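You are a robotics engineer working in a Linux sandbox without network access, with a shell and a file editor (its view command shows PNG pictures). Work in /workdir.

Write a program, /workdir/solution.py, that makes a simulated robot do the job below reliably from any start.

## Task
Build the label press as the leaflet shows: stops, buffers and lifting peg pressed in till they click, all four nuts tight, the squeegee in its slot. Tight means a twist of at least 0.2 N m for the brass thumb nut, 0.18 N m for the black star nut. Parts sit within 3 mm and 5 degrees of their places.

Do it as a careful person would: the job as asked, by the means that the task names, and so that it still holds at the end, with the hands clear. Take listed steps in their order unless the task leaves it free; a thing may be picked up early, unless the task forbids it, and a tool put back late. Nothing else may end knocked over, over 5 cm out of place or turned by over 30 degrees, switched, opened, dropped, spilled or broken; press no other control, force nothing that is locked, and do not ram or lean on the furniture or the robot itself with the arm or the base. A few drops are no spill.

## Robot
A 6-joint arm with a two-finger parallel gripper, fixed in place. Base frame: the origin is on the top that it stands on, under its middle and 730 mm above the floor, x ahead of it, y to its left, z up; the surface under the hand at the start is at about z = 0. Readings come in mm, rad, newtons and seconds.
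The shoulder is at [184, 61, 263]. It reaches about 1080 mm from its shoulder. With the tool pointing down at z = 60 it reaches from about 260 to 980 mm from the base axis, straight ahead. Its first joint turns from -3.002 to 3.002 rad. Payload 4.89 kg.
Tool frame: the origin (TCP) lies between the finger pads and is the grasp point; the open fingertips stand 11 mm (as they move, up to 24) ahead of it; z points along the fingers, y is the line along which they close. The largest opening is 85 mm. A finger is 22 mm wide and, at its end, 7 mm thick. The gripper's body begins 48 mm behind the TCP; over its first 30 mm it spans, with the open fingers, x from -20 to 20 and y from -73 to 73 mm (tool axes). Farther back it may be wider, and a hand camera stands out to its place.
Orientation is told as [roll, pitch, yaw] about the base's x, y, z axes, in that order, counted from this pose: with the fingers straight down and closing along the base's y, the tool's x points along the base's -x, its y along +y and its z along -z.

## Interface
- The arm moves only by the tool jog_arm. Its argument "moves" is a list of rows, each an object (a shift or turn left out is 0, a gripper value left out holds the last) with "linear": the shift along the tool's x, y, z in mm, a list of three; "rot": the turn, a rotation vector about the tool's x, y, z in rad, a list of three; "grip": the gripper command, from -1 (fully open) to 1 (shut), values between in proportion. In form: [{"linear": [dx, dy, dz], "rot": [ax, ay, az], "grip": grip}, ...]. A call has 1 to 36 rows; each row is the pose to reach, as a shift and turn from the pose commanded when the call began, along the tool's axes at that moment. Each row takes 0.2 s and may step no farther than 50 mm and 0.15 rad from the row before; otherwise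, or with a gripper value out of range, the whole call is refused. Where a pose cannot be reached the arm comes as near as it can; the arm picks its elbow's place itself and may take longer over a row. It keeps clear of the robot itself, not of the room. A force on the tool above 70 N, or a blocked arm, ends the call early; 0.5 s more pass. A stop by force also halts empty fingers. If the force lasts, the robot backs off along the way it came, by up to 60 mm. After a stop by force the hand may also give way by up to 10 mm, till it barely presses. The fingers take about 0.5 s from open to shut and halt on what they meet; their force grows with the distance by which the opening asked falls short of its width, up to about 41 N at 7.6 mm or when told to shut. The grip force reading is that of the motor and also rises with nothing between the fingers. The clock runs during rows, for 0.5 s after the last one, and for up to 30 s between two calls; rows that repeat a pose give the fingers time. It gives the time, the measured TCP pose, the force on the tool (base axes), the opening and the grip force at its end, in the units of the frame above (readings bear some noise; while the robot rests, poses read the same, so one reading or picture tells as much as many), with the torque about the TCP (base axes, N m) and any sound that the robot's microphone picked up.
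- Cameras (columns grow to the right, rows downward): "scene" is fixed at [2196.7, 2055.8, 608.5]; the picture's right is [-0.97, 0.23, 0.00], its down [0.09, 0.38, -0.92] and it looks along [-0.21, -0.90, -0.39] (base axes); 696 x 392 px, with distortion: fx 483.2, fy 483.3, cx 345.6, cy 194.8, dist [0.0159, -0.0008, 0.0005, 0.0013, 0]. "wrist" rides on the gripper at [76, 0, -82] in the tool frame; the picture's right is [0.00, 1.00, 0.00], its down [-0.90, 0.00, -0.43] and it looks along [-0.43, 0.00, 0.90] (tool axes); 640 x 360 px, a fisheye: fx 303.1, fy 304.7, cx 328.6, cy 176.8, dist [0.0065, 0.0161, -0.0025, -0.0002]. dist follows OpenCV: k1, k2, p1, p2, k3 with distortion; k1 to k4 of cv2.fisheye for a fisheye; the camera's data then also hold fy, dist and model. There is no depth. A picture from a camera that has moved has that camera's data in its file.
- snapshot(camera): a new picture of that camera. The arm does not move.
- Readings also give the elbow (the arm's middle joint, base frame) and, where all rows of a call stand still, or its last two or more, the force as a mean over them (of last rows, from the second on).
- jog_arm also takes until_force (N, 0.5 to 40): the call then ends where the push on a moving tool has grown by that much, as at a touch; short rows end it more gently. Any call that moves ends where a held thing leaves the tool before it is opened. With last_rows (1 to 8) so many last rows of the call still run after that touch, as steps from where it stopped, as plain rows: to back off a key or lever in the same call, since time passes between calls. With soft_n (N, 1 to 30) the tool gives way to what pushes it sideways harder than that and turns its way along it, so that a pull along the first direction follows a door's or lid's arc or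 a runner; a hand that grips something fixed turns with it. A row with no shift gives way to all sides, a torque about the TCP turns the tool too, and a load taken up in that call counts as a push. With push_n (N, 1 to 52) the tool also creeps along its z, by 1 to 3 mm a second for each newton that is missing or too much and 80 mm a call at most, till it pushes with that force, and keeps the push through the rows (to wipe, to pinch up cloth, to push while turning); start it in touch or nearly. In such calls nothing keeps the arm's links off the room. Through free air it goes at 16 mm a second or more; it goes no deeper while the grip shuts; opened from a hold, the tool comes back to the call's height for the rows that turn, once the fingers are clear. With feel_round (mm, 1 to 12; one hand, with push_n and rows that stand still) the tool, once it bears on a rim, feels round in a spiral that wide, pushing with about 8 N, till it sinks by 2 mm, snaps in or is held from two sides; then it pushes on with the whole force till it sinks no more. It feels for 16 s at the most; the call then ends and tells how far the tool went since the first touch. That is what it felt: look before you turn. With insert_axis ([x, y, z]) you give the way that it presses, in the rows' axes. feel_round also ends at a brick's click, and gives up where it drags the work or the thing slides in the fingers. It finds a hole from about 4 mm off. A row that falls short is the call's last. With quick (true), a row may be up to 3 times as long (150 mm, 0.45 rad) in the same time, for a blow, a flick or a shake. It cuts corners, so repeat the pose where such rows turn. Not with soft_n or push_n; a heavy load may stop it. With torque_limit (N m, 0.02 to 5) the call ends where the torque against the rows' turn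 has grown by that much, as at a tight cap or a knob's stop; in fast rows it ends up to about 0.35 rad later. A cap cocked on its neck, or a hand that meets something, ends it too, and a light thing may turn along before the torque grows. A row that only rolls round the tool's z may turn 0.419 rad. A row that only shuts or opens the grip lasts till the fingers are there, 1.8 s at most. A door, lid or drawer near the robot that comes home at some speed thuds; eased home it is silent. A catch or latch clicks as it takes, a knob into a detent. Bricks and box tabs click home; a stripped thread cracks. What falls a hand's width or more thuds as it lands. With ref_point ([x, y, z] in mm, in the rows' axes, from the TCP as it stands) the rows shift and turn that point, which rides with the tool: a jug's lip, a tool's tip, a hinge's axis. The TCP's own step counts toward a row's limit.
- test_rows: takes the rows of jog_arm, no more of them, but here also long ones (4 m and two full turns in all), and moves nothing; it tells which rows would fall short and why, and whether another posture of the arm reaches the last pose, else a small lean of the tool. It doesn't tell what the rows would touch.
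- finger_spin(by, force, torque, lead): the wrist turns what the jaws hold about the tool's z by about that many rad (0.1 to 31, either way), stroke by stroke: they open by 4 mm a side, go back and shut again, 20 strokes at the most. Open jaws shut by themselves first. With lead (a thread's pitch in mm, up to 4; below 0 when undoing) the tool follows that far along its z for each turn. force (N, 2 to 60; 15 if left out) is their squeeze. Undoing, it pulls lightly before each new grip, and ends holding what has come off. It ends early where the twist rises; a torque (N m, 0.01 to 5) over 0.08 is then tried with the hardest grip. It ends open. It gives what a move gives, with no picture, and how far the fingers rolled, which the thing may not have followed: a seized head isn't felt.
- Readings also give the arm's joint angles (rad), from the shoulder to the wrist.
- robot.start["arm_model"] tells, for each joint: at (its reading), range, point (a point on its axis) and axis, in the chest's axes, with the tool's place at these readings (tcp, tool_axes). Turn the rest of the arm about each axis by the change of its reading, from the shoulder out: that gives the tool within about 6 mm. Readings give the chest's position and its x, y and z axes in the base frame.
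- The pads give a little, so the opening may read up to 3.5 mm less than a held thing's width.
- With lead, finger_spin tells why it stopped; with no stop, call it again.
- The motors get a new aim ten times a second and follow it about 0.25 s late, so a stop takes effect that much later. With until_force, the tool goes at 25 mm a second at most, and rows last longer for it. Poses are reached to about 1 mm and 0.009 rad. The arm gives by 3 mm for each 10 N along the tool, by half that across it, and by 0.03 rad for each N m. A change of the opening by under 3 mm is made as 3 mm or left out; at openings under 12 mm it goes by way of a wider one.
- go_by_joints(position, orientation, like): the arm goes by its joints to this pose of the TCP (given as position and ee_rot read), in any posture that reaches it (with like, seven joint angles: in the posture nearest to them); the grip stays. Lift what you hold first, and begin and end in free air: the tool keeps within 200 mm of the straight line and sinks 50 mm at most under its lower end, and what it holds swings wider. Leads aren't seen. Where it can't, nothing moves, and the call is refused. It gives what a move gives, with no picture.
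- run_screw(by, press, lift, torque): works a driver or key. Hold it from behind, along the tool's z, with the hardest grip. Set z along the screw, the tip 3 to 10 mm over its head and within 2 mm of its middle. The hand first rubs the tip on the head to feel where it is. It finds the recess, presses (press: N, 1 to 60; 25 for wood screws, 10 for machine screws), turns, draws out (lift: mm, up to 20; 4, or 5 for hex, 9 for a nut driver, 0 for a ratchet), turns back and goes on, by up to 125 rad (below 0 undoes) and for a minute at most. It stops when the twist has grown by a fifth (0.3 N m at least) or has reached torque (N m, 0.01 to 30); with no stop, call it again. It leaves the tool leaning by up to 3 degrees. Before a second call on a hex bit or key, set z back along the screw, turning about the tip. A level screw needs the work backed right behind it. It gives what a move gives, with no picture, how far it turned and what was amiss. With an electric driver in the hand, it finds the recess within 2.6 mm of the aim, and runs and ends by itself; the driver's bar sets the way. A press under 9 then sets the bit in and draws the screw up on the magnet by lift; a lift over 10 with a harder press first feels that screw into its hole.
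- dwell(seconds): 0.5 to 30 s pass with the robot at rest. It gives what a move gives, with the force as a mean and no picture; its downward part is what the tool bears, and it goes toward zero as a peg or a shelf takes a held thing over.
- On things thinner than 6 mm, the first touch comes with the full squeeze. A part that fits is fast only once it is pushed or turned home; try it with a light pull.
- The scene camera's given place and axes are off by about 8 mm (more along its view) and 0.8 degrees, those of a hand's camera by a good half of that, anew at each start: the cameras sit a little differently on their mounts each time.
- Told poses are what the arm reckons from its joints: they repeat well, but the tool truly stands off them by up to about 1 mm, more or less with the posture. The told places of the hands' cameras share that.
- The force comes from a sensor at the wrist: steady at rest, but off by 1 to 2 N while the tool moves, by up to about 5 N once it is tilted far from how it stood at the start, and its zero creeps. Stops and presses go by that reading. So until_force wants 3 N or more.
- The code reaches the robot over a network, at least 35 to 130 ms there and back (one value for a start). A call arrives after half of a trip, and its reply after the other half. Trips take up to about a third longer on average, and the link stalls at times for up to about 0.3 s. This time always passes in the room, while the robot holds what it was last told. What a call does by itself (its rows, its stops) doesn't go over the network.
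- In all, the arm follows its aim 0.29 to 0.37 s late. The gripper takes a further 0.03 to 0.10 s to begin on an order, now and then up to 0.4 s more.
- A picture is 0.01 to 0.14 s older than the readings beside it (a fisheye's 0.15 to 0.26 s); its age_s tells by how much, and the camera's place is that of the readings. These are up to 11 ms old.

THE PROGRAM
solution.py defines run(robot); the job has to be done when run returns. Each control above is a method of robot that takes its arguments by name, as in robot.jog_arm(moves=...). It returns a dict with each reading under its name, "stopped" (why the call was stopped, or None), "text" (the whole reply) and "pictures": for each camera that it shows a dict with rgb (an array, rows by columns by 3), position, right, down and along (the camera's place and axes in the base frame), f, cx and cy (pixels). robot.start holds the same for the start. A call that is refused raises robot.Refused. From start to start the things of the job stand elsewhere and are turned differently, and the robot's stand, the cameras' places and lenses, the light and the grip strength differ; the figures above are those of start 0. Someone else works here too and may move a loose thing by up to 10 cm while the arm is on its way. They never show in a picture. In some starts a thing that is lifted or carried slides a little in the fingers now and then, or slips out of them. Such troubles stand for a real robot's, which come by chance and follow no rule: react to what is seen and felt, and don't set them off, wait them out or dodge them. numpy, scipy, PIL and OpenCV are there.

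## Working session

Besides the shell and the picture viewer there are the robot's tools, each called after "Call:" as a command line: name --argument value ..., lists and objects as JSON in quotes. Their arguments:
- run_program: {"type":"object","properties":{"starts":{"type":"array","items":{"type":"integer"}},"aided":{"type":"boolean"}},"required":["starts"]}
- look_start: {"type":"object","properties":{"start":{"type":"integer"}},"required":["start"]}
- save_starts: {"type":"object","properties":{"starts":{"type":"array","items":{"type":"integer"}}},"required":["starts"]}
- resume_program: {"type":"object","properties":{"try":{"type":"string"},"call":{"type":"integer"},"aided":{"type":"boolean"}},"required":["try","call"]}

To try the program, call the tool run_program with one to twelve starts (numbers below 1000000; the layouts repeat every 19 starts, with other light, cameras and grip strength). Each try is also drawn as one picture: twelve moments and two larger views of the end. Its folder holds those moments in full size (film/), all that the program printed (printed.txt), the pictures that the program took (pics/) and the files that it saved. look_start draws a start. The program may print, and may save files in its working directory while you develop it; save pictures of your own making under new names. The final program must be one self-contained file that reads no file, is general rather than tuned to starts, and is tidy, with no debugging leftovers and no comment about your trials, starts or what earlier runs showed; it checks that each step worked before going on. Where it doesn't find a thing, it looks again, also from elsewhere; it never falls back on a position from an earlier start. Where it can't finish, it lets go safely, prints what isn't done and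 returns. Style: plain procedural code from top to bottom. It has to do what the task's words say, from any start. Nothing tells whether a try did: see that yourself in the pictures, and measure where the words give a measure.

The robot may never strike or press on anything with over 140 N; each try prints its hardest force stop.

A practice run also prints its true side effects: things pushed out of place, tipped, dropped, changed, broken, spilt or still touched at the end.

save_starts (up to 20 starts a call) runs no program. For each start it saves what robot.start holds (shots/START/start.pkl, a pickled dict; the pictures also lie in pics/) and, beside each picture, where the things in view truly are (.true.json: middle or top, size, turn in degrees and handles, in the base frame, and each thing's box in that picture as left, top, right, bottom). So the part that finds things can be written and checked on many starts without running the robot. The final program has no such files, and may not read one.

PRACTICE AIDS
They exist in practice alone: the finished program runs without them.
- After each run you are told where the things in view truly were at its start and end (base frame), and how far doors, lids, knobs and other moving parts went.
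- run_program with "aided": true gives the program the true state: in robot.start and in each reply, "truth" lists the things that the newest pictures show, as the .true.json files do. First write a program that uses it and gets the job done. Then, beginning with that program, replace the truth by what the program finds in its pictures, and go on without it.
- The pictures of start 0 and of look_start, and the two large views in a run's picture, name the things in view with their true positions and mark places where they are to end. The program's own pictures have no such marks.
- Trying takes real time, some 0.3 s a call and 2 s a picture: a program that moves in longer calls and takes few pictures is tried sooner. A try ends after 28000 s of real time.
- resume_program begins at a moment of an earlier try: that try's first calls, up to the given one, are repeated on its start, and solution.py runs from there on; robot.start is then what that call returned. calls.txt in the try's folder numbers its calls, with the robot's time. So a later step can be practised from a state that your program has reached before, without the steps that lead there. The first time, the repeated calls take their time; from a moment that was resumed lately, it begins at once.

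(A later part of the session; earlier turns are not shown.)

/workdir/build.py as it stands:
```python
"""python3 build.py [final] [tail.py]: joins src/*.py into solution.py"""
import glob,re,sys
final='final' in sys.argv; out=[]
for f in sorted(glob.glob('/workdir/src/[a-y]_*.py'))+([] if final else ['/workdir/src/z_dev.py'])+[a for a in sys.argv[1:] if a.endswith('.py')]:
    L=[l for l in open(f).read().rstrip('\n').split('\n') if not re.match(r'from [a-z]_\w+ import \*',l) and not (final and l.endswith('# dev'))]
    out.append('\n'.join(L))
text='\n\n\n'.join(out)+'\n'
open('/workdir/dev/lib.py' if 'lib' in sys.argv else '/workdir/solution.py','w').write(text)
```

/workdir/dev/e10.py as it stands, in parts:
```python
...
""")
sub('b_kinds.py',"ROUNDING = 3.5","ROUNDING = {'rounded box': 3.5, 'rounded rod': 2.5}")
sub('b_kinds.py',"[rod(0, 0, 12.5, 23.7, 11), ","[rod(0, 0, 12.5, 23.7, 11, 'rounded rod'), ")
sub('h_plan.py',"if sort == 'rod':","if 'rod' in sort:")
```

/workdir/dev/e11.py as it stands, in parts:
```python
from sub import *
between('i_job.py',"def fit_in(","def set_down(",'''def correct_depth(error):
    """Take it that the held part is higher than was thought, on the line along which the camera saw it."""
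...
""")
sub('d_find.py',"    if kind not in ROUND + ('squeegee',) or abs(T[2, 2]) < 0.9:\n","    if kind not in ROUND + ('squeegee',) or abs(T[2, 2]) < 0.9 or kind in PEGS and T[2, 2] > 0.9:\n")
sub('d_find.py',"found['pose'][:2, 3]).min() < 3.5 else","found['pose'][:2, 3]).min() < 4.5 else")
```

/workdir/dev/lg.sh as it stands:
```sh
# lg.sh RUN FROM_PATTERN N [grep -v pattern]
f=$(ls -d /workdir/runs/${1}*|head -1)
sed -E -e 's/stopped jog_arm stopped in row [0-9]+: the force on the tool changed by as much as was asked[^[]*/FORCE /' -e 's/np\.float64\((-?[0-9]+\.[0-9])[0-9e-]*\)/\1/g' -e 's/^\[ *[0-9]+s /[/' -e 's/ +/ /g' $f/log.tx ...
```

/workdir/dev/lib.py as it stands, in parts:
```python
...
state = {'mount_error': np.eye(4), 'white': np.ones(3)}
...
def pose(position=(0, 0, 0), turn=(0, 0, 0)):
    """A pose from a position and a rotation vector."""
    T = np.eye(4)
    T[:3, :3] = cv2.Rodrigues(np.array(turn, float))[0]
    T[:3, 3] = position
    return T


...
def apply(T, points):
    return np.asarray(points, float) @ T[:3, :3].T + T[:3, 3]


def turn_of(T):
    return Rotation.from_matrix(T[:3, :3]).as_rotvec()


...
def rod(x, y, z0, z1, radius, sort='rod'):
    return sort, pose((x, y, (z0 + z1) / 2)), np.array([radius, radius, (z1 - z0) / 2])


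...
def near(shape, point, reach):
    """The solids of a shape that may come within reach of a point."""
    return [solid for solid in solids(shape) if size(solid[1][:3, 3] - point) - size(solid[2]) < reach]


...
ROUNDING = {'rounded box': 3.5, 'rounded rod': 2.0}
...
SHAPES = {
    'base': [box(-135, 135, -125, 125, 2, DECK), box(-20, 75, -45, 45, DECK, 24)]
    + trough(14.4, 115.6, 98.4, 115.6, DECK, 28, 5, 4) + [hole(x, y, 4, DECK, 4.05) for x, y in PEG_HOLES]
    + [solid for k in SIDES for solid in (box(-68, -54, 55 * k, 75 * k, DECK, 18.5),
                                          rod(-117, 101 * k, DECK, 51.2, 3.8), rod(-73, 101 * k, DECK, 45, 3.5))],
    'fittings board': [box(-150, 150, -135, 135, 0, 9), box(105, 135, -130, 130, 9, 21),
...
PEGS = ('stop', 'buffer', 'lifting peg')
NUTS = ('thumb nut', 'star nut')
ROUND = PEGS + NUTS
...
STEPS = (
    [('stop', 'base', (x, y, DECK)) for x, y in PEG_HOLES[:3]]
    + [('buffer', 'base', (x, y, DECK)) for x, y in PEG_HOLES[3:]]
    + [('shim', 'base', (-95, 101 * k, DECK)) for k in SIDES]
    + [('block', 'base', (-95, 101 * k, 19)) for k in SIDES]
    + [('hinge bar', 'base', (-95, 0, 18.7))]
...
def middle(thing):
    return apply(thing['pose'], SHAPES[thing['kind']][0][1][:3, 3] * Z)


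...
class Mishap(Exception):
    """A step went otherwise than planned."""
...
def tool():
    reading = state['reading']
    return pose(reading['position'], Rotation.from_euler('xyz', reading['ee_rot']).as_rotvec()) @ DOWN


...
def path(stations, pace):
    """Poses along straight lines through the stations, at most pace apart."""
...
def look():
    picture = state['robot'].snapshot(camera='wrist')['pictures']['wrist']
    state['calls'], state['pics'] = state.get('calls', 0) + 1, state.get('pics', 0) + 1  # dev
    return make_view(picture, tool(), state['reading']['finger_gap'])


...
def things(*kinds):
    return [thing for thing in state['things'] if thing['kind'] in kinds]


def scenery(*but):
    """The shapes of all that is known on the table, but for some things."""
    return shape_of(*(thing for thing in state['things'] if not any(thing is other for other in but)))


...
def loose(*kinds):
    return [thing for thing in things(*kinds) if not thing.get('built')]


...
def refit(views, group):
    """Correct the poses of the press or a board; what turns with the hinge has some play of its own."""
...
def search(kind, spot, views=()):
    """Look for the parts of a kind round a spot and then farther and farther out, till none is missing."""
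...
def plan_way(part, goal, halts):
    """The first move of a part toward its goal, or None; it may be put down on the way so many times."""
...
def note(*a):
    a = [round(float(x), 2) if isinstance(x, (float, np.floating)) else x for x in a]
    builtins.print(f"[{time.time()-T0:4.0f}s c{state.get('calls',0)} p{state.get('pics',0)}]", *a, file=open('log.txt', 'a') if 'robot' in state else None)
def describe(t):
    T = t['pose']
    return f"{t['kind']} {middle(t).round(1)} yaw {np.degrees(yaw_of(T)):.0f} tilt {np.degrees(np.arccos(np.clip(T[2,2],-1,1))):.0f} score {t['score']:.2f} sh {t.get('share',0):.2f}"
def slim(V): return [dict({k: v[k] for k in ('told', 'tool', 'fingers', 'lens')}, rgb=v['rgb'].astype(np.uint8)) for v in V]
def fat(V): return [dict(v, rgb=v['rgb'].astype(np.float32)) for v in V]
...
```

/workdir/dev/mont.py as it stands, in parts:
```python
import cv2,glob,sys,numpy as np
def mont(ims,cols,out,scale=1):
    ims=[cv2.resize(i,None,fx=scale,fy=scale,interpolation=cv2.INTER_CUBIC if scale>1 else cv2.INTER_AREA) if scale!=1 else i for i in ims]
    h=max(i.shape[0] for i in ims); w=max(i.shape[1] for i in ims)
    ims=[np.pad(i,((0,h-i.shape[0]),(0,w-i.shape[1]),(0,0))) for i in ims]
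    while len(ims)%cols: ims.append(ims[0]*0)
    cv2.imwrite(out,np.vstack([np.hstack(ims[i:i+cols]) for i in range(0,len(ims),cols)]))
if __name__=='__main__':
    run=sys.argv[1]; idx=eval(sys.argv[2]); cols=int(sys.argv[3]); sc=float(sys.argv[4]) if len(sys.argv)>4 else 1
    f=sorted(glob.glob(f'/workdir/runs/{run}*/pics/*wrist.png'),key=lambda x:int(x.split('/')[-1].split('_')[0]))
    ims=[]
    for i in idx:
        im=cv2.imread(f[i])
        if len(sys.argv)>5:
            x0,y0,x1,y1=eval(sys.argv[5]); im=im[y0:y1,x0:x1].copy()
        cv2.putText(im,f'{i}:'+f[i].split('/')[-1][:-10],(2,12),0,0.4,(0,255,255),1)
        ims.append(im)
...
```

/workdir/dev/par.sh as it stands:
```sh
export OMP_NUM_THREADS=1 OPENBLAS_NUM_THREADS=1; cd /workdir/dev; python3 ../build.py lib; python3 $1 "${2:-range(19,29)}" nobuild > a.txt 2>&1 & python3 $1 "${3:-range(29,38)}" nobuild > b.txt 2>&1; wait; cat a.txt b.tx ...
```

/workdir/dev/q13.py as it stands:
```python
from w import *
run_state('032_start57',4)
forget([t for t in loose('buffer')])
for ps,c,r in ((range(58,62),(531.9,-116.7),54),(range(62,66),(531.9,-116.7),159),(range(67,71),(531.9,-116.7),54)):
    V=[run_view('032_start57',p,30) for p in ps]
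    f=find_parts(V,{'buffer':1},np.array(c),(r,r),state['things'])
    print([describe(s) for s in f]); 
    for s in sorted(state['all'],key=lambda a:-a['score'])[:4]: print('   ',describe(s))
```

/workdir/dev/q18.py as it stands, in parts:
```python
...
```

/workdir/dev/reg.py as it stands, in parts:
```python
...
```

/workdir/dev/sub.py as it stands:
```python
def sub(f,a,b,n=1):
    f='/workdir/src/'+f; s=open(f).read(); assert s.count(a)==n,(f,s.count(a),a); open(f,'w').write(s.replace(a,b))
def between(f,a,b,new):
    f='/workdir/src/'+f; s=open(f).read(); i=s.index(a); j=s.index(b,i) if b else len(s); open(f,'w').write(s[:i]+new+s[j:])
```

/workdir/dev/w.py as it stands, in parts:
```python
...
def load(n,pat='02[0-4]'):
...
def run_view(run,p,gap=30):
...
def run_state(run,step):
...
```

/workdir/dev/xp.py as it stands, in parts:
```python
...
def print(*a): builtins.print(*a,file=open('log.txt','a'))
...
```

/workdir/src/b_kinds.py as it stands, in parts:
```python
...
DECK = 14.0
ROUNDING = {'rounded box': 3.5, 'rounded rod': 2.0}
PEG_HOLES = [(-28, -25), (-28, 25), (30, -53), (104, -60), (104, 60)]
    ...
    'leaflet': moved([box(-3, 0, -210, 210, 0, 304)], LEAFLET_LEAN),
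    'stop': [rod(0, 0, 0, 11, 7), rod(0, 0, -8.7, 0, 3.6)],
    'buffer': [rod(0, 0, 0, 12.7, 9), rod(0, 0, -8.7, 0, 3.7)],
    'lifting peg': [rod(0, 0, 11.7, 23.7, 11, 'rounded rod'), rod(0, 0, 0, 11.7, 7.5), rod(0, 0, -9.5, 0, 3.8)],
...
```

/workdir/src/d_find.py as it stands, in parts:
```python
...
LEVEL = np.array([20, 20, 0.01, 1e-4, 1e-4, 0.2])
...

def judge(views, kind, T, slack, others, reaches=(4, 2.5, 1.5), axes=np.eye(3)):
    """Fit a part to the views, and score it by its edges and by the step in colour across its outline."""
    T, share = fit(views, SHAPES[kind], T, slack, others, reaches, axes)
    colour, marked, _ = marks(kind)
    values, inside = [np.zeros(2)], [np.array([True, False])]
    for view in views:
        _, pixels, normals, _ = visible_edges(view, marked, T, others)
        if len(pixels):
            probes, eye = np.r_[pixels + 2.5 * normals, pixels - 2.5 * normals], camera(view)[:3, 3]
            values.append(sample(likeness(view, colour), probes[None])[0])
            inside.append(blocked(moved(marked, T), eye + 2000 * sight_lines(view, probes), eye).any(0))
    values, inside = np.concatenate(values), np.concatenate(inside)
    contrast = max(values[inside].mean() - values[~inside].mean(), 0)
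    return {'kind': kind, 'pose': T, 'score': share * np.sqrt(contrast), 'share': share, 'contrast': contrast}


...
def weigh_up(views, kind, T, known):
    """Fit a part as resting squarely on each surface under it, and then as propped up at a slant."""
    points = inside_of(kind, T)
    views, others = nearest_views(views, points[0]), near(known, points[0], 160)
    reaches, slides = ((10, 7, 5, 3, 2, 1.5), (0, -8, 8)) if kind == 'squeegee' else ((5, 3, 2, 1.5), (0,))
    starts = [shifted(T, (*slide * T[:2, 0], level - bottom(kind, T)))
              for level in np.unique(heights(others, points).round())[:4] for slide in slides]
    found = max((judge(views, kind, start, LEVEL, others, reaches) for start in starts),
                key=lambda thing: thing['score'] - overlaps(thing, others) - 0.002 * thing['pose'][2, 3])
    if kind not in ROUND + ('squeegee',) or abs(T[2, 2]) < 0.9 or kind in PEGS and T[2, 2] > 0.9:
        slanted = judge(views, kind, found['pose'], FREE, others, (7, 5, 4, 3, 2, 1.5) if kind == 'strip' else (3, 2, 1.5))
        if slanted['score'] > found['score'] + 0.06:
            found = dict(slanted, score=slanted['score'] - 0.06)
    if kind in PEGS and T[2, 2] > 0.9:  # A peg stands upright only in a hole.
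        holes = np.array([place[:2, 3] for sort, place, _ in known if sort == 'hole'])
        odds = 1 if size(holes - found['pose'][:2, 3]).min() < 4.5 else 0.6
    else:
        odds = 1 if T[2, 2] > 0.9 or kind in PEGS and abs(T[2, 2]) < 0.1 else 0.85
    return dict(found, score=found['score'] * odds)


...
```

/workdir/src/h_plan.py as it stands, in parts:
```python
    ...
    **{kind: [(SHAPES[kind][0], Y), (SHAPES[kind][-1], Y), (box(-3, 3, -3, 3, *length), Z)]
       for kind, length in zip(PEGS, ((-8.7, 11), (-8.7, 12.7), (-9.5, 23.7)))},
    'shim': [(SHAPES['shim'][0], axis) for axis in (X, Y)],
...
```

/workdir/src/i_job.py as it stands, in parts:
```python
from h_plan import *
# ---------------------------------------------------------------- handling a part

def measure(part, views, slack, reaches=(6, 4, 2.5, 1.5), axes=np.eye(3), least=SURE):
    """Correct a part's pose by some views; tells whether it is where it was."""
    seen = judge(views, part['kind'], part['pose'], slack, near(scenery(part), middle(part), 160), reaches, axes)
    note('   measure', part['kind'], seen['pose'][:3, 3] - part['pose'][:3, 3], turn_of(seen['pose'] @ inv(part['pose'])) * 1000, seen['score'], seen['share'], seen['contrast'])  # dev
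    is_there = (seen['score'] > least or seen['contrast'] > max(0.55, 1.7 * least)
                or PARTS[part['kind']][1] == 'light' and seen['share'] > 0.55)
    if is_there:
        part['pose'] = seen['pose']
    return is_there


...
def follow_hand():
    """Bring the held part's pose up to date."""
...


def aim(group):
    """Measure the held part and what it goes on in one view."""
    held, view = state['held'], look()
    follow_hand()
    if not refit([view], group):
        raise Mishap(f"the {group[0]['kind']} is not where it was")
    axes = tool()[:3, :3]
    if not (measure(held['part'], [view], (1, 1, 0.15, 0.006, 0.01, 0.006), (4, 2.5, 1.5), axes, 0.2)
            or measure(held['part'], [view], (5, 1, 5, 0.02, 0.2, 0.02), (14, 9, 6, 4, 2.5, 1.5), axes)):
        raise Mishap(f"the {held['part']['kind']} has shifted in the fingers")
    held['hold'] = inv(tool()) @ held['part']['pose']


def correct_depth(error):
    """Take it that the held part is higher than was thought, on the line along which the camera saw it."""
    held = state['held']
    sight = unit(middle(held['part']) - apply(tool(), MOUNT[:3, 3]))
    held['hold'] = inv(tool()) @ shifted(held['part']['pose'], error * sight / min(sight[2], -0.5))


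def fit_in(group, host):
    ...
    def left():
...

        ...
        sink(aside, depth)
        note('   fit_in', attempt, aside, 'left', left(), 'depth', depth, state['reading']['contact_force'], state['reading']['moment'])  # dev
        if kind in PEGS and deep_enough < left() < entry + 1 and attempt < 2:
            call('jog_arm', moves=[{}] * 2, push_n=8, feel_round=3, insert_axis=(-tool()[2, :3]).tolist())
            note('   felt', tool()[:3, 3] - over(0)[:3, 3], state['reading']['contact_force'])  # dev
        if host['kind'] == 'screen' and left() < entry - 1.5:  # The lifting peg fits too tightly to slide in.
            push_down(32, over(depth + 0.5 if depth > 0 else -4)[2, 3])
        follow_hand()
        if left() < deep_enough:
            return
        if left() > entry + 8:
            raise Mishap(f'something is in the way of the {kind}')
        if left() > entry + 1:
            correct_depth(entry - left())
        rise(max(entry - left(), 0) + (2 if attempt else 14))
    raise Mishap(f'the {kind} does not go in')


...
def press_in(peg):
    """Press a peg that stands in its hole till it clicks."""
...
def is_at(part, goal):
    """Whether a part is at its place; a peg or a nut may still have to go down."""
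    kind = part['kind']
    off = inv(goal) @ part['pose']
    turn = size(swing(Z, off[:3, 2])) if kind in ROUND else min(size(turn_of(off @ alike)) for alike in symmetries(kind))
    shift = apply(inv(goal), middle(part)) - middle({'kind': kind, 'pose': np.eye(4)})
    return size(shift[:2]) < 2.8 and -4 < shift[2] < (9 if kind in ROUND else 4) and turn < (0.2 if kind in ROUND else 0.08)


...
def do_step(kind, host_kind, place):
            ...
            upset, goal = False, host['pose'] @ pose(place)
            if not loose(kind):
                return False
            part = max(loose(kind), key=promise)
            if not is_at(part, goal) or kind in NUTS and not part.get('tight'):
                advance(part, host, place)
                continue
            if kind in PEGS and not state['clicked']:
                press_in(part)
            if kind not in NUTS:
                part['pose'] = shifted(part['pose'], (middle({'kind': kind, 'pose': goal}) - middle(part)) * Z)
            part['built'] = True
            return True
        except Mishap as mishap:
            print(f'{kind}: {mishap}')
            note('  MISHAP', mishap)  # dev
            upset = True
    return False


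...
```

```bash
cd /workdir; python3 - <<'E'
import sys; sys.path.insert(0,'dev')
from sub import *
sub('i_job.py',"""    shift = apply(inv(goal), middle(part)) - middle({'kind': kind, 'pose': np.eye(4)})
""","""    shift = off[:3, 3] if kind in ROUND else apply(inv(goal), middle(part)) - middle({'kind': kind, 'pose': np.eye(4)})
""")
sub('i_job.py',"""                press_in(part)
            if kind not in NUTS:
""","""                press_in(part)
            if kind in PEGS:
                part['pose'] = goal
            elif kind not in NUTS:
""")
E
grep -n "MISHAP" runs/033_start69/log.txt; bash dev/lg.sh 033_start69 "STEP 7" 75 "FORCE \|pick short" | awk '/STEP 9/{exit} {print}' | cut -c1-150
```

```text
217:[ 736s c402 p70]   MISHAP the block does not go in
330:[1742s c568 p101]   MISHAP the star nut is not where it was
[c318 p64] STEP 7 ('block', 'base', (-95, -101, 19))
[c318 p64] plan block [ 320.3 -155. 16.4] yaw 17 tilt 0 score 0.68 sh 0.95 ('goal', 1.0, 26.0, -0.0)
[c323 p65] measure block [-0.34 0.05 -0.08] [-3.1 -0.26 1.47] 0.72 0.96 0.55
[c326 p65] gap 25.9 26.0 [0.0, -0.9, 0.7]
[c330 p66] refit base [-0.47 -0.18 0.11] [0.51 0.26 0.08] 0.84
[c330 p66] measure block [ 1. -0.86 0.03] [-0.05 -1.61 1.63] 0.53 0.99 0.29
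[c332 p66] fit_in 0 (0, 0) left -0.26 depth -0.7 [0.5, -0.2, 0.0] [0.04, 0.03, 0.01]
[c335 p67] refit base [ 0.44 0.07 -0.06] [-0.25 0. 1.19] 0.81
[c335 p67] measure block [-0.44 -0.34 -0.78] [ 2.4 -9.12 2.7 ] 0.59 0.94 0.39
[c335 p67] STEP 8 ('block', 'base', (-95, 101, 19))
[c335 p67] plan block [329.2 -12.3 16.4] yaw 163 tilt 0 score 0.60 sh 0.94 ('goal', 2.2, 26.0, -0.0)
[c340 p68] measure block [0.17 0.29 0.03] [1. 2.19 0.58] 0.61 0.92 0.44
[c343 p68] gap 25.9 26.0 [0.1, 0.1, 0.9]
[c347 p69] refit base [ 0.05 -0.19 -0.14] [ 0.16 -0.01 -4.07] 0.86
[c347 p69] measure block [-0.47 -0.25 0.12] [-0.28 1.04 1.34] 0.26 0.4 0.43
[c349 p69] fit_in 0 (0, 0) left 6.31 depth -0.7 [-0.3, 0.0, -0.3] [0.03, 0.07, 0.0]
[c351 p70] refit base [ 0.23 0.1 -0.12] [ 0.01 -0.03 -0.9 ] 0.85
[c351 p70] measure block [ 0. -0.22 -0. ] [-0.3 2.03 0.33] 0.23 0.36 0.42
[c353 p70] fit_in 1 (0, 0) left 4.02 depth -0.7 [-0.1, 0.0, 1.3] [0.05, 0.14, -0.01]
[c356 p70] fit_in 2 [1. 0.] left 32.72 depth -0.7 [-3.4, 0.4, -1.3] [0.04, 0.19, -0.01]
[c359 p70] fit_in 3 [0.5 0.87] left 31.62 depth -0.7 [-3.0, -0.9, -1.7] [0.09, 0.17, -0.02]
[c362 p70] fit_in 4 [-0.5 0.87] left 29.22 depth -0.7 [-3.0, -3.3, -1.9] [0.02, 0.15, 0.07]
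[c365 p70] fit_in 5 [-1. 0.] left 3.82 depth -0.7 [0.2, -1.0, 1.2] [0.16, 0.05, -0.03]
[c368 p70] fit_in 6 [-0.5 -0.87] left 3.72 depth -0.7 [0.0, -1.0, 1.5] [0.12, 0.03, -0.01]
[c371 p70] fit_in 7 [ 0.5 -0.87] left 28.42 depth -0.7 [-0.1, -0.2, 1.1] [0.03, 0.07, 0.0]
[c374 p70] fit_in 8 [2. 0.] left 33.12 depth -0.7 [-3.7, 0.3, -1.7] [0.02, 0.14, -0.02]
[c377 p70] fit_in 9 [1.62 1.18] left 28.42 depth -0.7 [-0.5, -0.2, 0.7] [0.04, 0.04, 0.0]
[c380 p70] fit_in 10 [0.62 1.9 ] left 28.42 depth -0.7 [0.2, -1.3, 0.2] [0.02, 0.01, -0.04]
[c383 p70] fit_in 11 [-0.62 1.9 ] left 28.62 depth -0.7 [-0.6, -3.7, 0.6] [-0.05, -0.03, 0.0]
[c386 p70] fit_in 12 [-1.62 1.18] left 28.22 depth -0.7 [2.1, -3.6, -0.1] [-0.02, -0.1, 0.01]
[c389 p70] fit_in 13 [-2. 0.] left 28.62 depth -0.7 [3.3, -1.1, -1.2] [0.01, -0.12, 0.03]
[c392 p70] fit_in 14 [-1.62 -1.18] left 33.82 depth -0.7 [3.8, 1.1, -1.3] [0.04, -0.12, -0.05]
[c395 p70] fit_in 15 [-0.62 -1.9 ] left 34.8 depth -0.7 [0.7, -0.7, 0.6] [0.1, 0.07, -0.03]
[c398 p70] fit_in 16 [ 0.62 -1.9 ] left 32.5 depth -0.7 [0.3, -0.3, 0.9] [0.05, 0.03, -0.01]
[c401 p70] fit_in 17 [ 1.62 -1.18] left 31.9 depth -0.7 [-0.3, 0.3, 1.0] [0.03, 0.1, 0.0]
[c402 p70] MISHAP the block does not go in
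[c413 p72] refit base [ 0.15 0.09 -0.37] [ 0.13 -0.03 -0.78] 0.86
[c417 p74] measure block [0.49 0.24 0.48] [ 3.06 -10.83 4.68] 0.65 0.94 0.48
[c417 p74] plan block [329.7 -12.7 15.9] yaw -17 tilt 0 score 0.60 sh 0.94 ('goal', 2.2, 26.0, -0.0)
[c421 p75] measure block [0.12 0.21 0.06] [ 0.1 -1.16 0.12] 0.62 0.92 0.45
[c424 p75] gap 25.9 26.0 [-0.2, 0.1, 0.6]
[c428 p76] refit base [-0.08 0.34 0.33] [-0.38 0.48 -0.88] 0.89
[c428 p76] measure block [-0.33 0.56 0.09] [-0.41 3.98 0.46] 0.61 0.99 0.38
[c430 p76] fit_in 0 (0, 0) left -0.2 depth -0.7 [0.7, -0.2, 1.4] [0.08, 0.16, -0.01]
[c433 p77] refit base [ 0.66 -0.37 -0.06] [-0.29 -0.05 -4.72] 0.81
[c433 p77] measure block [-0.27 -0.59 -0.39] [ 8.2 -9.5 4.82] 0.71 0.97 0.54
```

```bash
cd /workdir; cat > dev/q20.py <<'E'
from w import *
import re
data=[]
for d in sorted(glob.glob('/workdir/runs/03[23]_*'))[int(sys.argv[1])::2]:
  run=d.split('/')[-1]; L=open(d+'/log.txt').read().split('\n')
  for step in range(20):
    if not glob.glob(f'{d}/state_{step}.pkl'): continue
    i=[k for k,l in enumerate(L) if f'STEP {step} ' in l][0]
    j=[k for k in range(i,len(L)) if 'fit_in 0' in L[k]]
    if not j or sum('plan' in l for l in L[i:j[0]])>1 or 'goal' not in L[i+1]: continue
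    p=int(re.search(r' p(\d+)\]',L[j[0]]).group(1))
    run_state(run,step); kind,hk,place=STEPS[step]; state['reading']={'position':[450,-300,200],'ee_rot':[0,0,0]}
    part=[t for t in loose(kind) if describe(t) in L[i+1]][0]; plan=plan_way(part,things(hk)[0]['pose']@pose(place),0)
    if plan is None: continue
    v=run_view(run,p,plan['width']); T=v['tool']@inv(plan['grip']); axes=v['tool'][:3,:3]; part['pose']=T
    oth=near(scenery(part),middle(part),160)
    data.append((run,step,kind,state['mount_error'],state['white'],slim([v])[0],T,oth))
    a=judge([v],kind,T,(1,1,0.15,0.006,0.01,0.006),oth,(4,2.5,1.5),axes); b=judge([v],kind,T,(5,1,5,0.02,0.2,0.02),oth,(14,9,6,4,2.5,1.5),axes)
    if b['share']>a['share']+0.1 or a['share']<0.45:
        print(run,step,kind,f"{a['share']:.2f} {a['score']:.2f}",(axes.T@(a['pose']-T)[:3,3]).round(1),f"| {b['share']:.2f} {b['score']:.2f}",(axes.T@(b['pose']-T)[:3,3]).round(1),(axes.T@turn_of(b['pose']@inv(T))).round(2),'|',re.search('left [-\d.]+',L[j[0]]).group(0),flush=True)
pickle.dump(data,open(f'held{sys.argv[1]}.pkl','wb')); print(len(data))
E
bash dev/par.sh q20.py 0 1 2>&1 | grep -v Warn
```

```text
  print(run,step,kind,f"{a['share']:.2f} {a['score']:.2f}",(axes.T@(a['pose']-T)[:3,3]).round(1),f"| {b['share']:.2f} {b['score']:.2f}",(axes.T@(b['pose']-T)[:3,3]).round(1),(axes.T@turn_of(b['pose']@inv(T))).round(2),'|',re.search('left [-\d.]+',L[j[0]]).group(0),flush=True)
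032_start57 3 buffer 0.38 0.34 [0.1 0.2 0. ] | 0.61 0.55 [-2.4  0.   2.2] [-0.   -0.11 -0.  ] | left 6.79
032_start59 3 buffer 0.32 0.27 [ 0.5 -0.4  0. ] | 0.67 0.55 [-1.7  0.3  1.8] [-0.   -0.17  0.  ] | left 0.83
032_start59 4 buffer 0.53 0.42 [ 0.7 -0.4  0. ] | 0.94 0.80 [-2.1  0.3  3.9] [ 0.   -0.04  0.  ] | left 6.52
032_start59 7 block 0.77 0.42 [0.7 0.2 0.1] | 0.98 0.52 [-0.2  0.2  1.4] [-0.    0.01 -0.  ] | left -0.26
032_start59 8 block 0.84 0.47 [0.2 0.3 0.1] | 0.95 0.52 [0.  0.2 0.9] [0.01 0.01 0.  ] | left -0.31
032_start59 11 keeper 0.70 0.29 [0.8 0.1 0. ] | 0.86 0.38 [-1.2  0.5  2.3] [-0.   -0.04 -0.  ] | left -1.06
032_start59 14 screen 0.85 0.61 [-1.3  0.6  0.1] | 0.99 0.64 [-1.2  0.1  1.4] [ 0.  0. -0.] | left 0.17
Traceback (most recent call last):
  File "/workdir/dev/q20.py", line 13, in <module>
    part=[t for t in loose(kind) if describe(t) in L[i+1]][0]; plan=plan_way(part,things(hk)[0]['pose']@pose(place),0)
         ~~~~~~~~~~~~~~~~~~~~~~~~~~~~~~~~~~~~~~~~~~~~~~~~~^^^
IndexError: list index out of range
  print(run,step,kind,f"{a['share']:.2f} {a['score']:.2f}",(axes.T@(a['pose']-T)[:3,3]).round(1),f"| {b['share']:.2f} {b['score']:.2f}",(axes.T@(b['pose']-T)[:3,3]).round(1),(axes.T@turn_of(b['pose']@inv(T))).round(2),'|',re.search('left [-\d.]+',L[j[0]]).group(0),flush=True)
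032_start58 0 stop 0.66 0.35 [-0.8  0.1 -0. ] | 0.77 0.40 [-1.7  0.   1.7] [ 0.    0.04 -0.  ] | left 1.08
032_start58 15 strip 0.71 0.69 [0.1 0.3 0. ] | 0.92 0.90 [0.  0.2 1.1] [ 0. -0.  0.] | left 0.73
Traceback (most recent call last):
  File "/workdir/dev/q20.py", line 13, in <module>
    part=[t for t in loose(kind) if describe(t) in L[i+1]][0]; plan=plan_way(part,things(hk)[0]['pose']@pose(place),0)
         ~~~~~~~~~~~~~~~~~~~~~~~~~~~~~~~~~~~~~~~~~~~~~~~~~^^^
IndexError: list index out of range
```

```bash
cd /workdir; python3 - <<'E'
s=open('dev/q20.py').read()
s=s.replace("part=[t for t in loose(kind) if describe(t) in L[i+1]][0]; plan=","part=([t for t in loose(kind) if describe(t) in L[i+1]]+[None])[0]; plan=part and ")
s=s[:s.index("    a=judge")]+"pickle.dump(data,open(f'held{sys.argv[1]}.pkl','wb')); print(len(data))\n"
open('dev/q20.py','w').write(s)
E
bash dev/par.sh q20.py 0 1 2>&1 | grep -v Warn; cat > dev/q21.py <<'E'
from w import *
data=pickle.load(open('held0.pkl','rb'))+pickle.load(open('held1.pkl','rb'))
for K,variants in (('buffer',[[rod(0,0,0,h,r,s),rod(0,0,-8.7,0,3.7)] for h,r,s in ((12.7,9,'rod'),(12.7,8.7,'rod'),(12.2,8.8,'rod'),(12,9,'rod'),(12.2,8.6,'rod'),(12.7,9,'rounded rod'),(13,9,'rounded rod'))]),
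                   ('stop',[[rod(0,0,0,h,r,s),rod(0,0,-8.7,0,3.6)] for h,r,s in ((11,7,'rod'),(11,6.8,'rod'),(10.6,7,'rod'),(10.6,6.8,'rod'))])):
  for sh in variants:
    SHAPES[K]=sh; rows=[]; ROUNDING['rounded rod']=1.0
    for run,step,kind,me,wh,v,T,oth in data:
        if kind!=K: continue
        state['mount_error'],state['white']=me,wh; v=fat([v])[0]; axes=v['tool'][:3,:3]
        a=judge([v],kind,T,(1,1,0.15,0.006,0.01,0.006),oth,(4,2.5,1.5),axes); rows.append([a['share'],(axes.T@(a['pose']-T)[:3,3])[0]])
    r2=[]
    for kind,run,me,wh,v0,T0,oth,v,T in pickle.load(open('peg2.pkl','rb')):
        if kind!=K: continue
        state['mount_error'],state['white']=me,wh
        r2.append(judge([v0],kind,T0,(3, 3, 0.3, 0.02, 0.02, 0.08),oth,(6,4,2.5,1.5))['share'])
    print(K,sh[0][0],sh[0][2],len(rows),np.mean(rows,0),np.std(rows,0),np.mean(r2).round(2))
E
cd dev; python3 q21.py
```

```text
100
70
buffer rod [9.   9.   6.35] 15 [0.43 0.14] [0.07 0.45] 0.7
buffer rod [8.7  8.7  6.35] 15 [0.63 0.15] [0.12 0.53] 0.87
buffer rod [8.8 8.8 6.1] 15 [0.65 0.1 ] [0.06 0.53] 0.86
buffer rod [9. 9. 6.] 15 [ 0.56 -0.01] [0.1  0.51] 0.81
buffer rod [8.6 8.6 6.1] 15 [0.67 0.21] [0.08 0.51] 0.83
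buffer rounded rod [9.   9.   6.35] 15 [0.91 0.17] [0.09 0.55] 0.95
buffer rounded rod [9.  9.  6.5] 15 [0.88 0.17] [0.12 0.56] 0.95
stop rod [7.  7.  5.5] 12 [ 0.63 -0.27] [0.07 0.46] 0.88
stop rod [6.8 6.8 5.5] 12 [ 0.72 -0.09] [0.07 0.4 ] 0.97
stop rod [7.  7.  5.3] 12 [ 0.66 -0.35] [0.1  0.47] 0.93
stop rod [6.8 6.8 5.3] 12 [ 0.74 -0.37] [0.1  0.42] 0.96
```

```bash
cd /workdir/dev; sed -i "s/for h,r,s in ((12.7,9,'rod'),.*(13,9,'rounded rod'))\])/for h,r,s in ((12.7,9,'rounded rod'),(13,9,'rounded rod'),(13,9.1,'rounded rod'),(12.4,8.75,'rod'))])/; s/'rounded rod'\]=1.0/'rounded rod']=1.5/" q21.py; python3 q21.py | grep buffer; python3 q18.py "[(1.5,11.7,23.7,11,7.5),(1.5,12,23.5,10.9,7.5),(1.5,12,23.7,10.9,7.5),(2,11.7,23.7,11,7.5)]"
```

```text
buffer rounded rod [9.   9.   6.35] 15 [0.85 0.24] [0.11 0.48] 0.93
buffer rounded rod [9.  9.  6.5] 15 [0.91 0.25] [0.08 0.54] 0.94
buffer rounded rod [9.1 9.1 6.5] 15 [0.91 0.22] [0.09 0.57] 0.95
buffer rod [8.75 8.75 6.2 ] 15 [0.66 0.13] [0.08 0.53] 0.87
(1.5, 11.7, 23.7, 11, 7.5) [ 0.93  0.21  0.71 -0.16] [0.08 0.27 0.07 0.47]
(1.5, 12, 23.5, 10.9, 7.5) [ 0.92  0.2   0.72 -0.19] [0.08 0.27 0.11 0.5 ]
(1.5, 12, 23.7, 10.9, 7.5) [ 0.91  0.24  0.75 -0.12] [0.06 0.26 0.07 0.49]
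(2, 11.7, 23.7, 11, 7.5) [ 0.91  0.2   0.73 -0.23] [0.07 0.26 0.09 0.48]
```

```bash
cd /workdir/dev; python3 - <<'E'
from sub import *
sub('b_kinds.py',"'rounded rod': 2.0}","'rounded rod': 1.5}")
sub('b_kinds.py',"[rod(0, 0, 0, 12.7, 9), ","[rod(0, 0, 0, 13, 9, 'rounded rod'), ")
sub('b_kinds.py',"[rod(0, 0, 0, 11, 7), ","[rod(0, 0, 0, 11, 6.85), ")
sub('h_plan.py',"(-8.7, 12.7)","(-8.7, 13)")
E
cat > q22.py <<'E'
from w import *
data=pickle.load(open('held0.pkl','rb'))+pickle.load(open('held1.pkl','rb'))
for run,step,kind,me,wh,v,T,oth in data:
    state['mount_error'],state['white']=me,wh; v=fat([v])[0]; axes=v['tool'][:3,:3]
    a=judge([v],kind,T,(1,1,0.15,0.006,0.01,0.006),oth,(4,2.5,1.5),axes); b=judge([v],kind,T,(5,1,5,0.02,0.2,0.02),oth,(14,9,6,4,2.5,1.5),axes)
    if b['share']>a['share']+0.13 or a['share']<0.5:
        print(run,step,kind,f"{a['share']:.2f} {a['score']:.2f}",(axes.T@(a['pose']-T)[:3,3]).round(1),f"| {b['share']:.2f} {b['score']:.2f}",(axes.T@(b['pose']-T)[:3,3]).round(1),(axes.T@turn_of(b['pose']@inv(T))).round(2),flush=True)
E
python3 q22.py; python3 q13.py; cd ..;  bash dev/par.sh reg.py | cut -c1-260 | grep -v "^.. | 20 | 20 | .. | low | [^|]*$"
```

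```text
032_start59 7 block 0.77 0.42 [0.7 0.2 0.1] | 0.98 0.52 [-0.2  0.2  1.4] [-0.    0.01 -0.  ]
032_start59 11 keeper 0.70 0.29 [0.8 0.1 0. ] | 0.86 0.38 [-1.2  0.5  2.3] [-0.   -0.04 -0.  ]
032_start59 14 screen 0.85 0.61 [-1.3  0.6  0.1] | 0.99 0.64 [-1.2  0.1  1.4] [ 0.  0. -0.]
032_start63 10 keeper 0.44 0.17 [ 0.8 -0.1  0. ] | 0.74 0.29 [-0.9  0.1  2.3] [-0.   -0.06  0.  ]
032_start63 14 screen 0.69 0.44 [-0.2  0.5  0.1] | 0.98 0.66 [-0.1  0.   1.8] [-0.  0. -0.]
032_start63 19 squeegee 0.66 0.50 [-1.  0. -0.] | 0.96 0.78 [-1.2  0.8  0.2] [-0.02  0.01  0.  ]
033_start66 2 stop 0.65 0.50 [-0.9  0.1 -0. ] | 0.82 0.72 [-4.3  0.   4.1] [ 0.    0.01 -0.  ]
033_start66 7 block 0.75 0.44 [-0.2  0.2  0.1] | 0.92 0.55 [-0.8  0.4  1.1] [-0.   -0.01  0.  ]
033_start68 2 stop 0.55 0.52 [0.3 0.3 0. ] | 0.69 0.60 [0.2 0.3 1. ] [0.   0.11 0.  ]
033_start68 10 keeper 0.69 0.33 [0.3 0.5 0. ] | 0.87 0.42 [-0.9  0.3  1.5] [ 0.   -0.04  0.  ]
033_start68 15 strip 0.68 0.65 [-0.1  0.4  0. ] | 0.92 0.89 [-0.7  0.3  1.6] [ 0.   -0.01  0.  ]
033_start68 17 star nut 0.42 0.41 [-1.8  0.1 -0. ] | 0.37 0.36 [-5.  -0.1  3.3] [-0.   -0.07  0.  ]
033_start70 4 buffer 0.83 0.70 [-0.5  0.1 -0. ] | 0.96 0.85 [ 0.1  0.  -1.2] [ 0.   -0.02  0.  ]
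032_start58 15 strip 0.71 0.69 [0.1 0.3 0. ] | 0.92 0.90 [0.  0.2 1.1] [ 0. -0.  0.]
032_start62 0 stop 0.80 0.50 [0.2 0.2 0. ] | 0.94 0.60 [-1.5 -0.1  2.1] [ 0.   -0.01 -0.  ]
032_start62 4 buffer 0.73 0.63 [-0.6  0.  -0. ] | 0.95 0.84 [ 0.1  0.1 -1.7] [-0.   -0.03 -0.  ]
033_start65 13 thumb nut 0.78 0.73 [-0.3  0.8 -0. ] | 0.93 0.88 [ 0.5  0.7 -0.7] [ 0.    0.04 -0.  ]
033_start69 8 block 0.35 0.22 [ 0.6 -0.3  0. ] | 0.99 0.66 [-1.3  0.3  4.3] [ 0.   -0.01  0.  ]
033_start69 10 keeper 0.72 0.00 [0.1 0.3 0. ] | 0.87 0.00 [-0.5  0.3  1. ] [-0.   -0.03 -0.  ]
['buffer [ 531.5 -118.    20.4] yaw -113 tilt 55 score 0.53 sh 0.73']
    buffer [ 531.5 -118.    20.4] yaw -113 tilt 55 score 0.53 sh 0.73
    buffer [ 532.6 -115.5   15.5] yaw 0 tilt 180 score 0.34 sh 0.47
    buffer [ 532.5 -115.5   15.5] yaw 0 tilt 0 score 0.29 sh 0.55
    buffer [ 530.9 -116.4   18. ] yaw -160 tilt 90 score 0.28 sh 0.41
['buffer [ 531.3 -118.1   20.1] yaw -113 tilt 56 score 0.54 sh 0.76']
    buffer [ 531.3 -118.1   20.1] yaw -113 tilt 56 score 0.54 sh 0.76
    buffer [684.6 -28.    9. ] yaw -86 tilt 90 score 0.32 sh 0.50
    buffer [ 533.6 -113.4   20. ] yaw 61 tilt 63 score 0.30 sh 0.44
    buffer [ 534.9 -113.6   14.9] yaw 78 tilt 88 score 0.29 sh 0.44
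['buffer [ 531.3 -117.7   20. ] yaw -113 tilt 55 score 0.53 sh 0.73']
    buffer [ 531.3 -117.7   20. ] yaw -113 tilt 55 score 0.53 sh 0.73
    buffer [ 532.3 -115.3   15.5] yaw 0 tilt 180 score 0.30 sh 0.42
    buffer [ 530.8 -118.9   18. ] yaw 68 tilt 90 score 0.30 sh 0.35
    buffer [ 532.3 -115.4   15.5] yaw 0 tilt 0 score 0.26 sh 0.51
19 | 20 | 20 | 32 | low | [(0.53, 'hinge bar'), (0.59, 'buffer')] | 1.6 3 REF squeegee [ 354.8 -530.1   45.6] yaw 3 tilt 3 score 0.46 sh 0.78 GOT squeegee [ 354.6 -531.2   46.8] yaw 3 tilt 0 score 0.64 sh 0.82
24 | 20 | 20 | 27 | low | [(0.32, 'squeegee'), (0.49, 'hinge bar')] | 17.0 4 REF squeegee [ 358.6 -669.9   44.3] yaw -1 tilt 4 score 0.38 sh 0.62 GOT squeegee [ 362.2 -667.8   60.8] yaw -0 tilt 0 score 0.32 sh 0.51
25 | 19 | 20 | 30 | low | [(0.45, 'hinge bar'), (0.46, 'squeegee')]
26 | 20 | 20 | 30 | low | [(0.45, 'hinge bar'), (0.45, 'squeegee')] | 4.3 0 REF squeegee [ 368.  -622.3   60.8] yaw -3 tilt 0 score 0.34 sh 0.53 GOT squeegee [ 363.7 -622.1   60.8] yaw -2 tilt 0 score 0.45 sh 0.63
30 | 20 | 20 | 27 | low | [(0.53, 'strip'), (0.54, 'hinge bar')] | 5.2 25 REF strip [ 622.5 -624.    17. ] yaw 13 tilt 24 score 0.79 sh 0.93 GOT strip [ 623.5 -625.3   12.1] yaw 10 tilt 5 score 0.53 sh 0.66
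31 | 20 | 20 | 28 | low | [(0.54, 'hinge bar'), (0.6, 'block')] | 9.5 0 REF squeegee [ 388.4 -654.7   37.8] yaw -0 tilt 0 score 0.47 sh 0.68 GOT squeegee [ 391.2 -653.8   46.8] yaw -1 tilt 0 score 0.72 sh 0.89
35 | 20 | 20 | 31 | low | [(0.54, 'hinge bar'), (0.55, 'squeegee')] | 6.7 3 REF squeegee [ 364.2 -633.7   40.4] yaw -0 tilt 3 score 0.38 sh 0.64 GOT squeegee [ 362.3 -633.2   46.7] yaw 0 tilt 0 score 0.55 sh 0.67
37 | 20 | 20 | 28 | low | [(0.48, 'hinge bar'), (0.52, 'squeegee')] | 2.7 5 REF squeegee [ 371.3 -555.5   44.1] yaw -3 tilt 5 score 0.42 sh 0.69 GOT squeegee [ 371.6 -556.    46.7] yaw -2 tilt 0 score 0.52 sh 0.63
```

```bash
cd /workdir/dev; python3 - <<'E'
from sub import *
between('i_job.py',"def aim(","def correct_depth(",'''def aim(group):
    """Measure the held part and what it goes on in one view."""
    held, view = state['held'], look()
    part, axes = held['part'], tool()[:3, :3]
    follow_hand()
    if not refit([view], group):
        raise Mishap(f"the {group[0]['kind']} is not where it was")
    kept, slid = (judge([view], part['kind'], part['pose'], *limits, others=near(scenery(part), middle(part), 160), axes=axes)
                  for limits in (KEPT, SLID))
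    if slid['share'] > kept['share'] + 0.28:
        note('   slid', slid['pose'][:3, 3] - part['pose'][:3, 3], kept['share'], slid['share'])  # dev
        part['pose'] = slid['pose']
    if not measure(part, [view], *KEPT, axes, 0.2):
        raise Mishap(f"the {part['kind']} has shifted in the fingers")
    held['hold'] = inv(tool()) @ part['pose']


''')
sub('i_job.py',"""# ---------------------------------------------------------------- handling a part

""","""# ---------------------------------------------------------------- handling a part

# The slack and the reaches with which a held part is measured: where it was gripped, or wherever it may have slid.
KEPT = (1, 1, 0.15, 0.006, 0.01, 0.006), (4, 2.5, 1.5)
SLID = (5, 1, 5, 0.02, 0.2, 0.02), (14, 9, 6, 4, 2.5, 1.5)


""")
sub('i_job.py',"        if left() < deep_enough:\n","        if left() < deep_enough + (4 if attempt and kind not in ROUND else 0):\n")
sub('d_find.py',"def judge(views, kind, T, slack, others, reaches=(4, 2.5, 1.5), axes=np.eye(3)):","def judge(views, kind, T, slack, reaches, others, axes=np.eye(3)):")
sub('d_find.py',"judge(views, kind, start, LEVEL, others, reaches)","judge(views, kind, start, LEVEL, reaches, others)")
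sub('d_find.py',"FREE, others, (7, 5, 4, 3, 2, 1.5) if kind == 'strip' else (3, 2, 1.5))","FREE, (7, 5, 4, 3, 2, 1.5) if kind == 'strip' else (3, 2, 1.5), others)")
sub('i_job.py',"slack, near(scenery(part), middle(part), 160), reaches, axes)","slack, reaches, near(scenery(part), middle(part), 160), axes)")
sub('i_job.py',"""    kept, slid = (judge([view], part['kind'], part['pose'], *limits, others=near(scenery(part), middle(part), 160), axes=axes)
                  for limits in (KEPT, SLID))
""","""    others = near(scenery(part), middle(part), 160)
    kept, slid = (judge([view], part['kind'], part['pose'], *limits, others, axes) for limits in (KEPT, SLID))
""")
E
grep -n "judge(" ../src/*.py; cd ..; python3 build.py; cd dev; python3 q13.py | head -2
```

```text
../src/d_find.py:185:def judge(views, kind, T, slack, reaches, others, axes=np.eye(3)):
../src/d_find.py:227:    found = max((judge(views, kind, start, LEVEL, reaches, others) for start in starts),
../src/d_find.py:230:        slanted = judge(views, kind, found['pose'], FREE, (7, 5, 4, 3, 2, 1.5) if kind == 'strip' else (3, 2, 1.5), others)
../src/i_job.py:11:    seen = judge(views, part['kind'], part['pose'], slack, reaches, near(scenery(part), middle(part), 160), axes)
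../src/i_job.py:80:    kept, slid = (judge([view], part['kind'], part['pose'], *limits, others, axes) for limits in (KEPT, SLID))
['buffer [ 531.5 -118.    20.4] yaw -113 tilt 55 score 0.53 sh 0.73']
    buffer [ 531.5 -118.    20.4] yaw -113 tilt 55 score 0.53 sh 0.73
```

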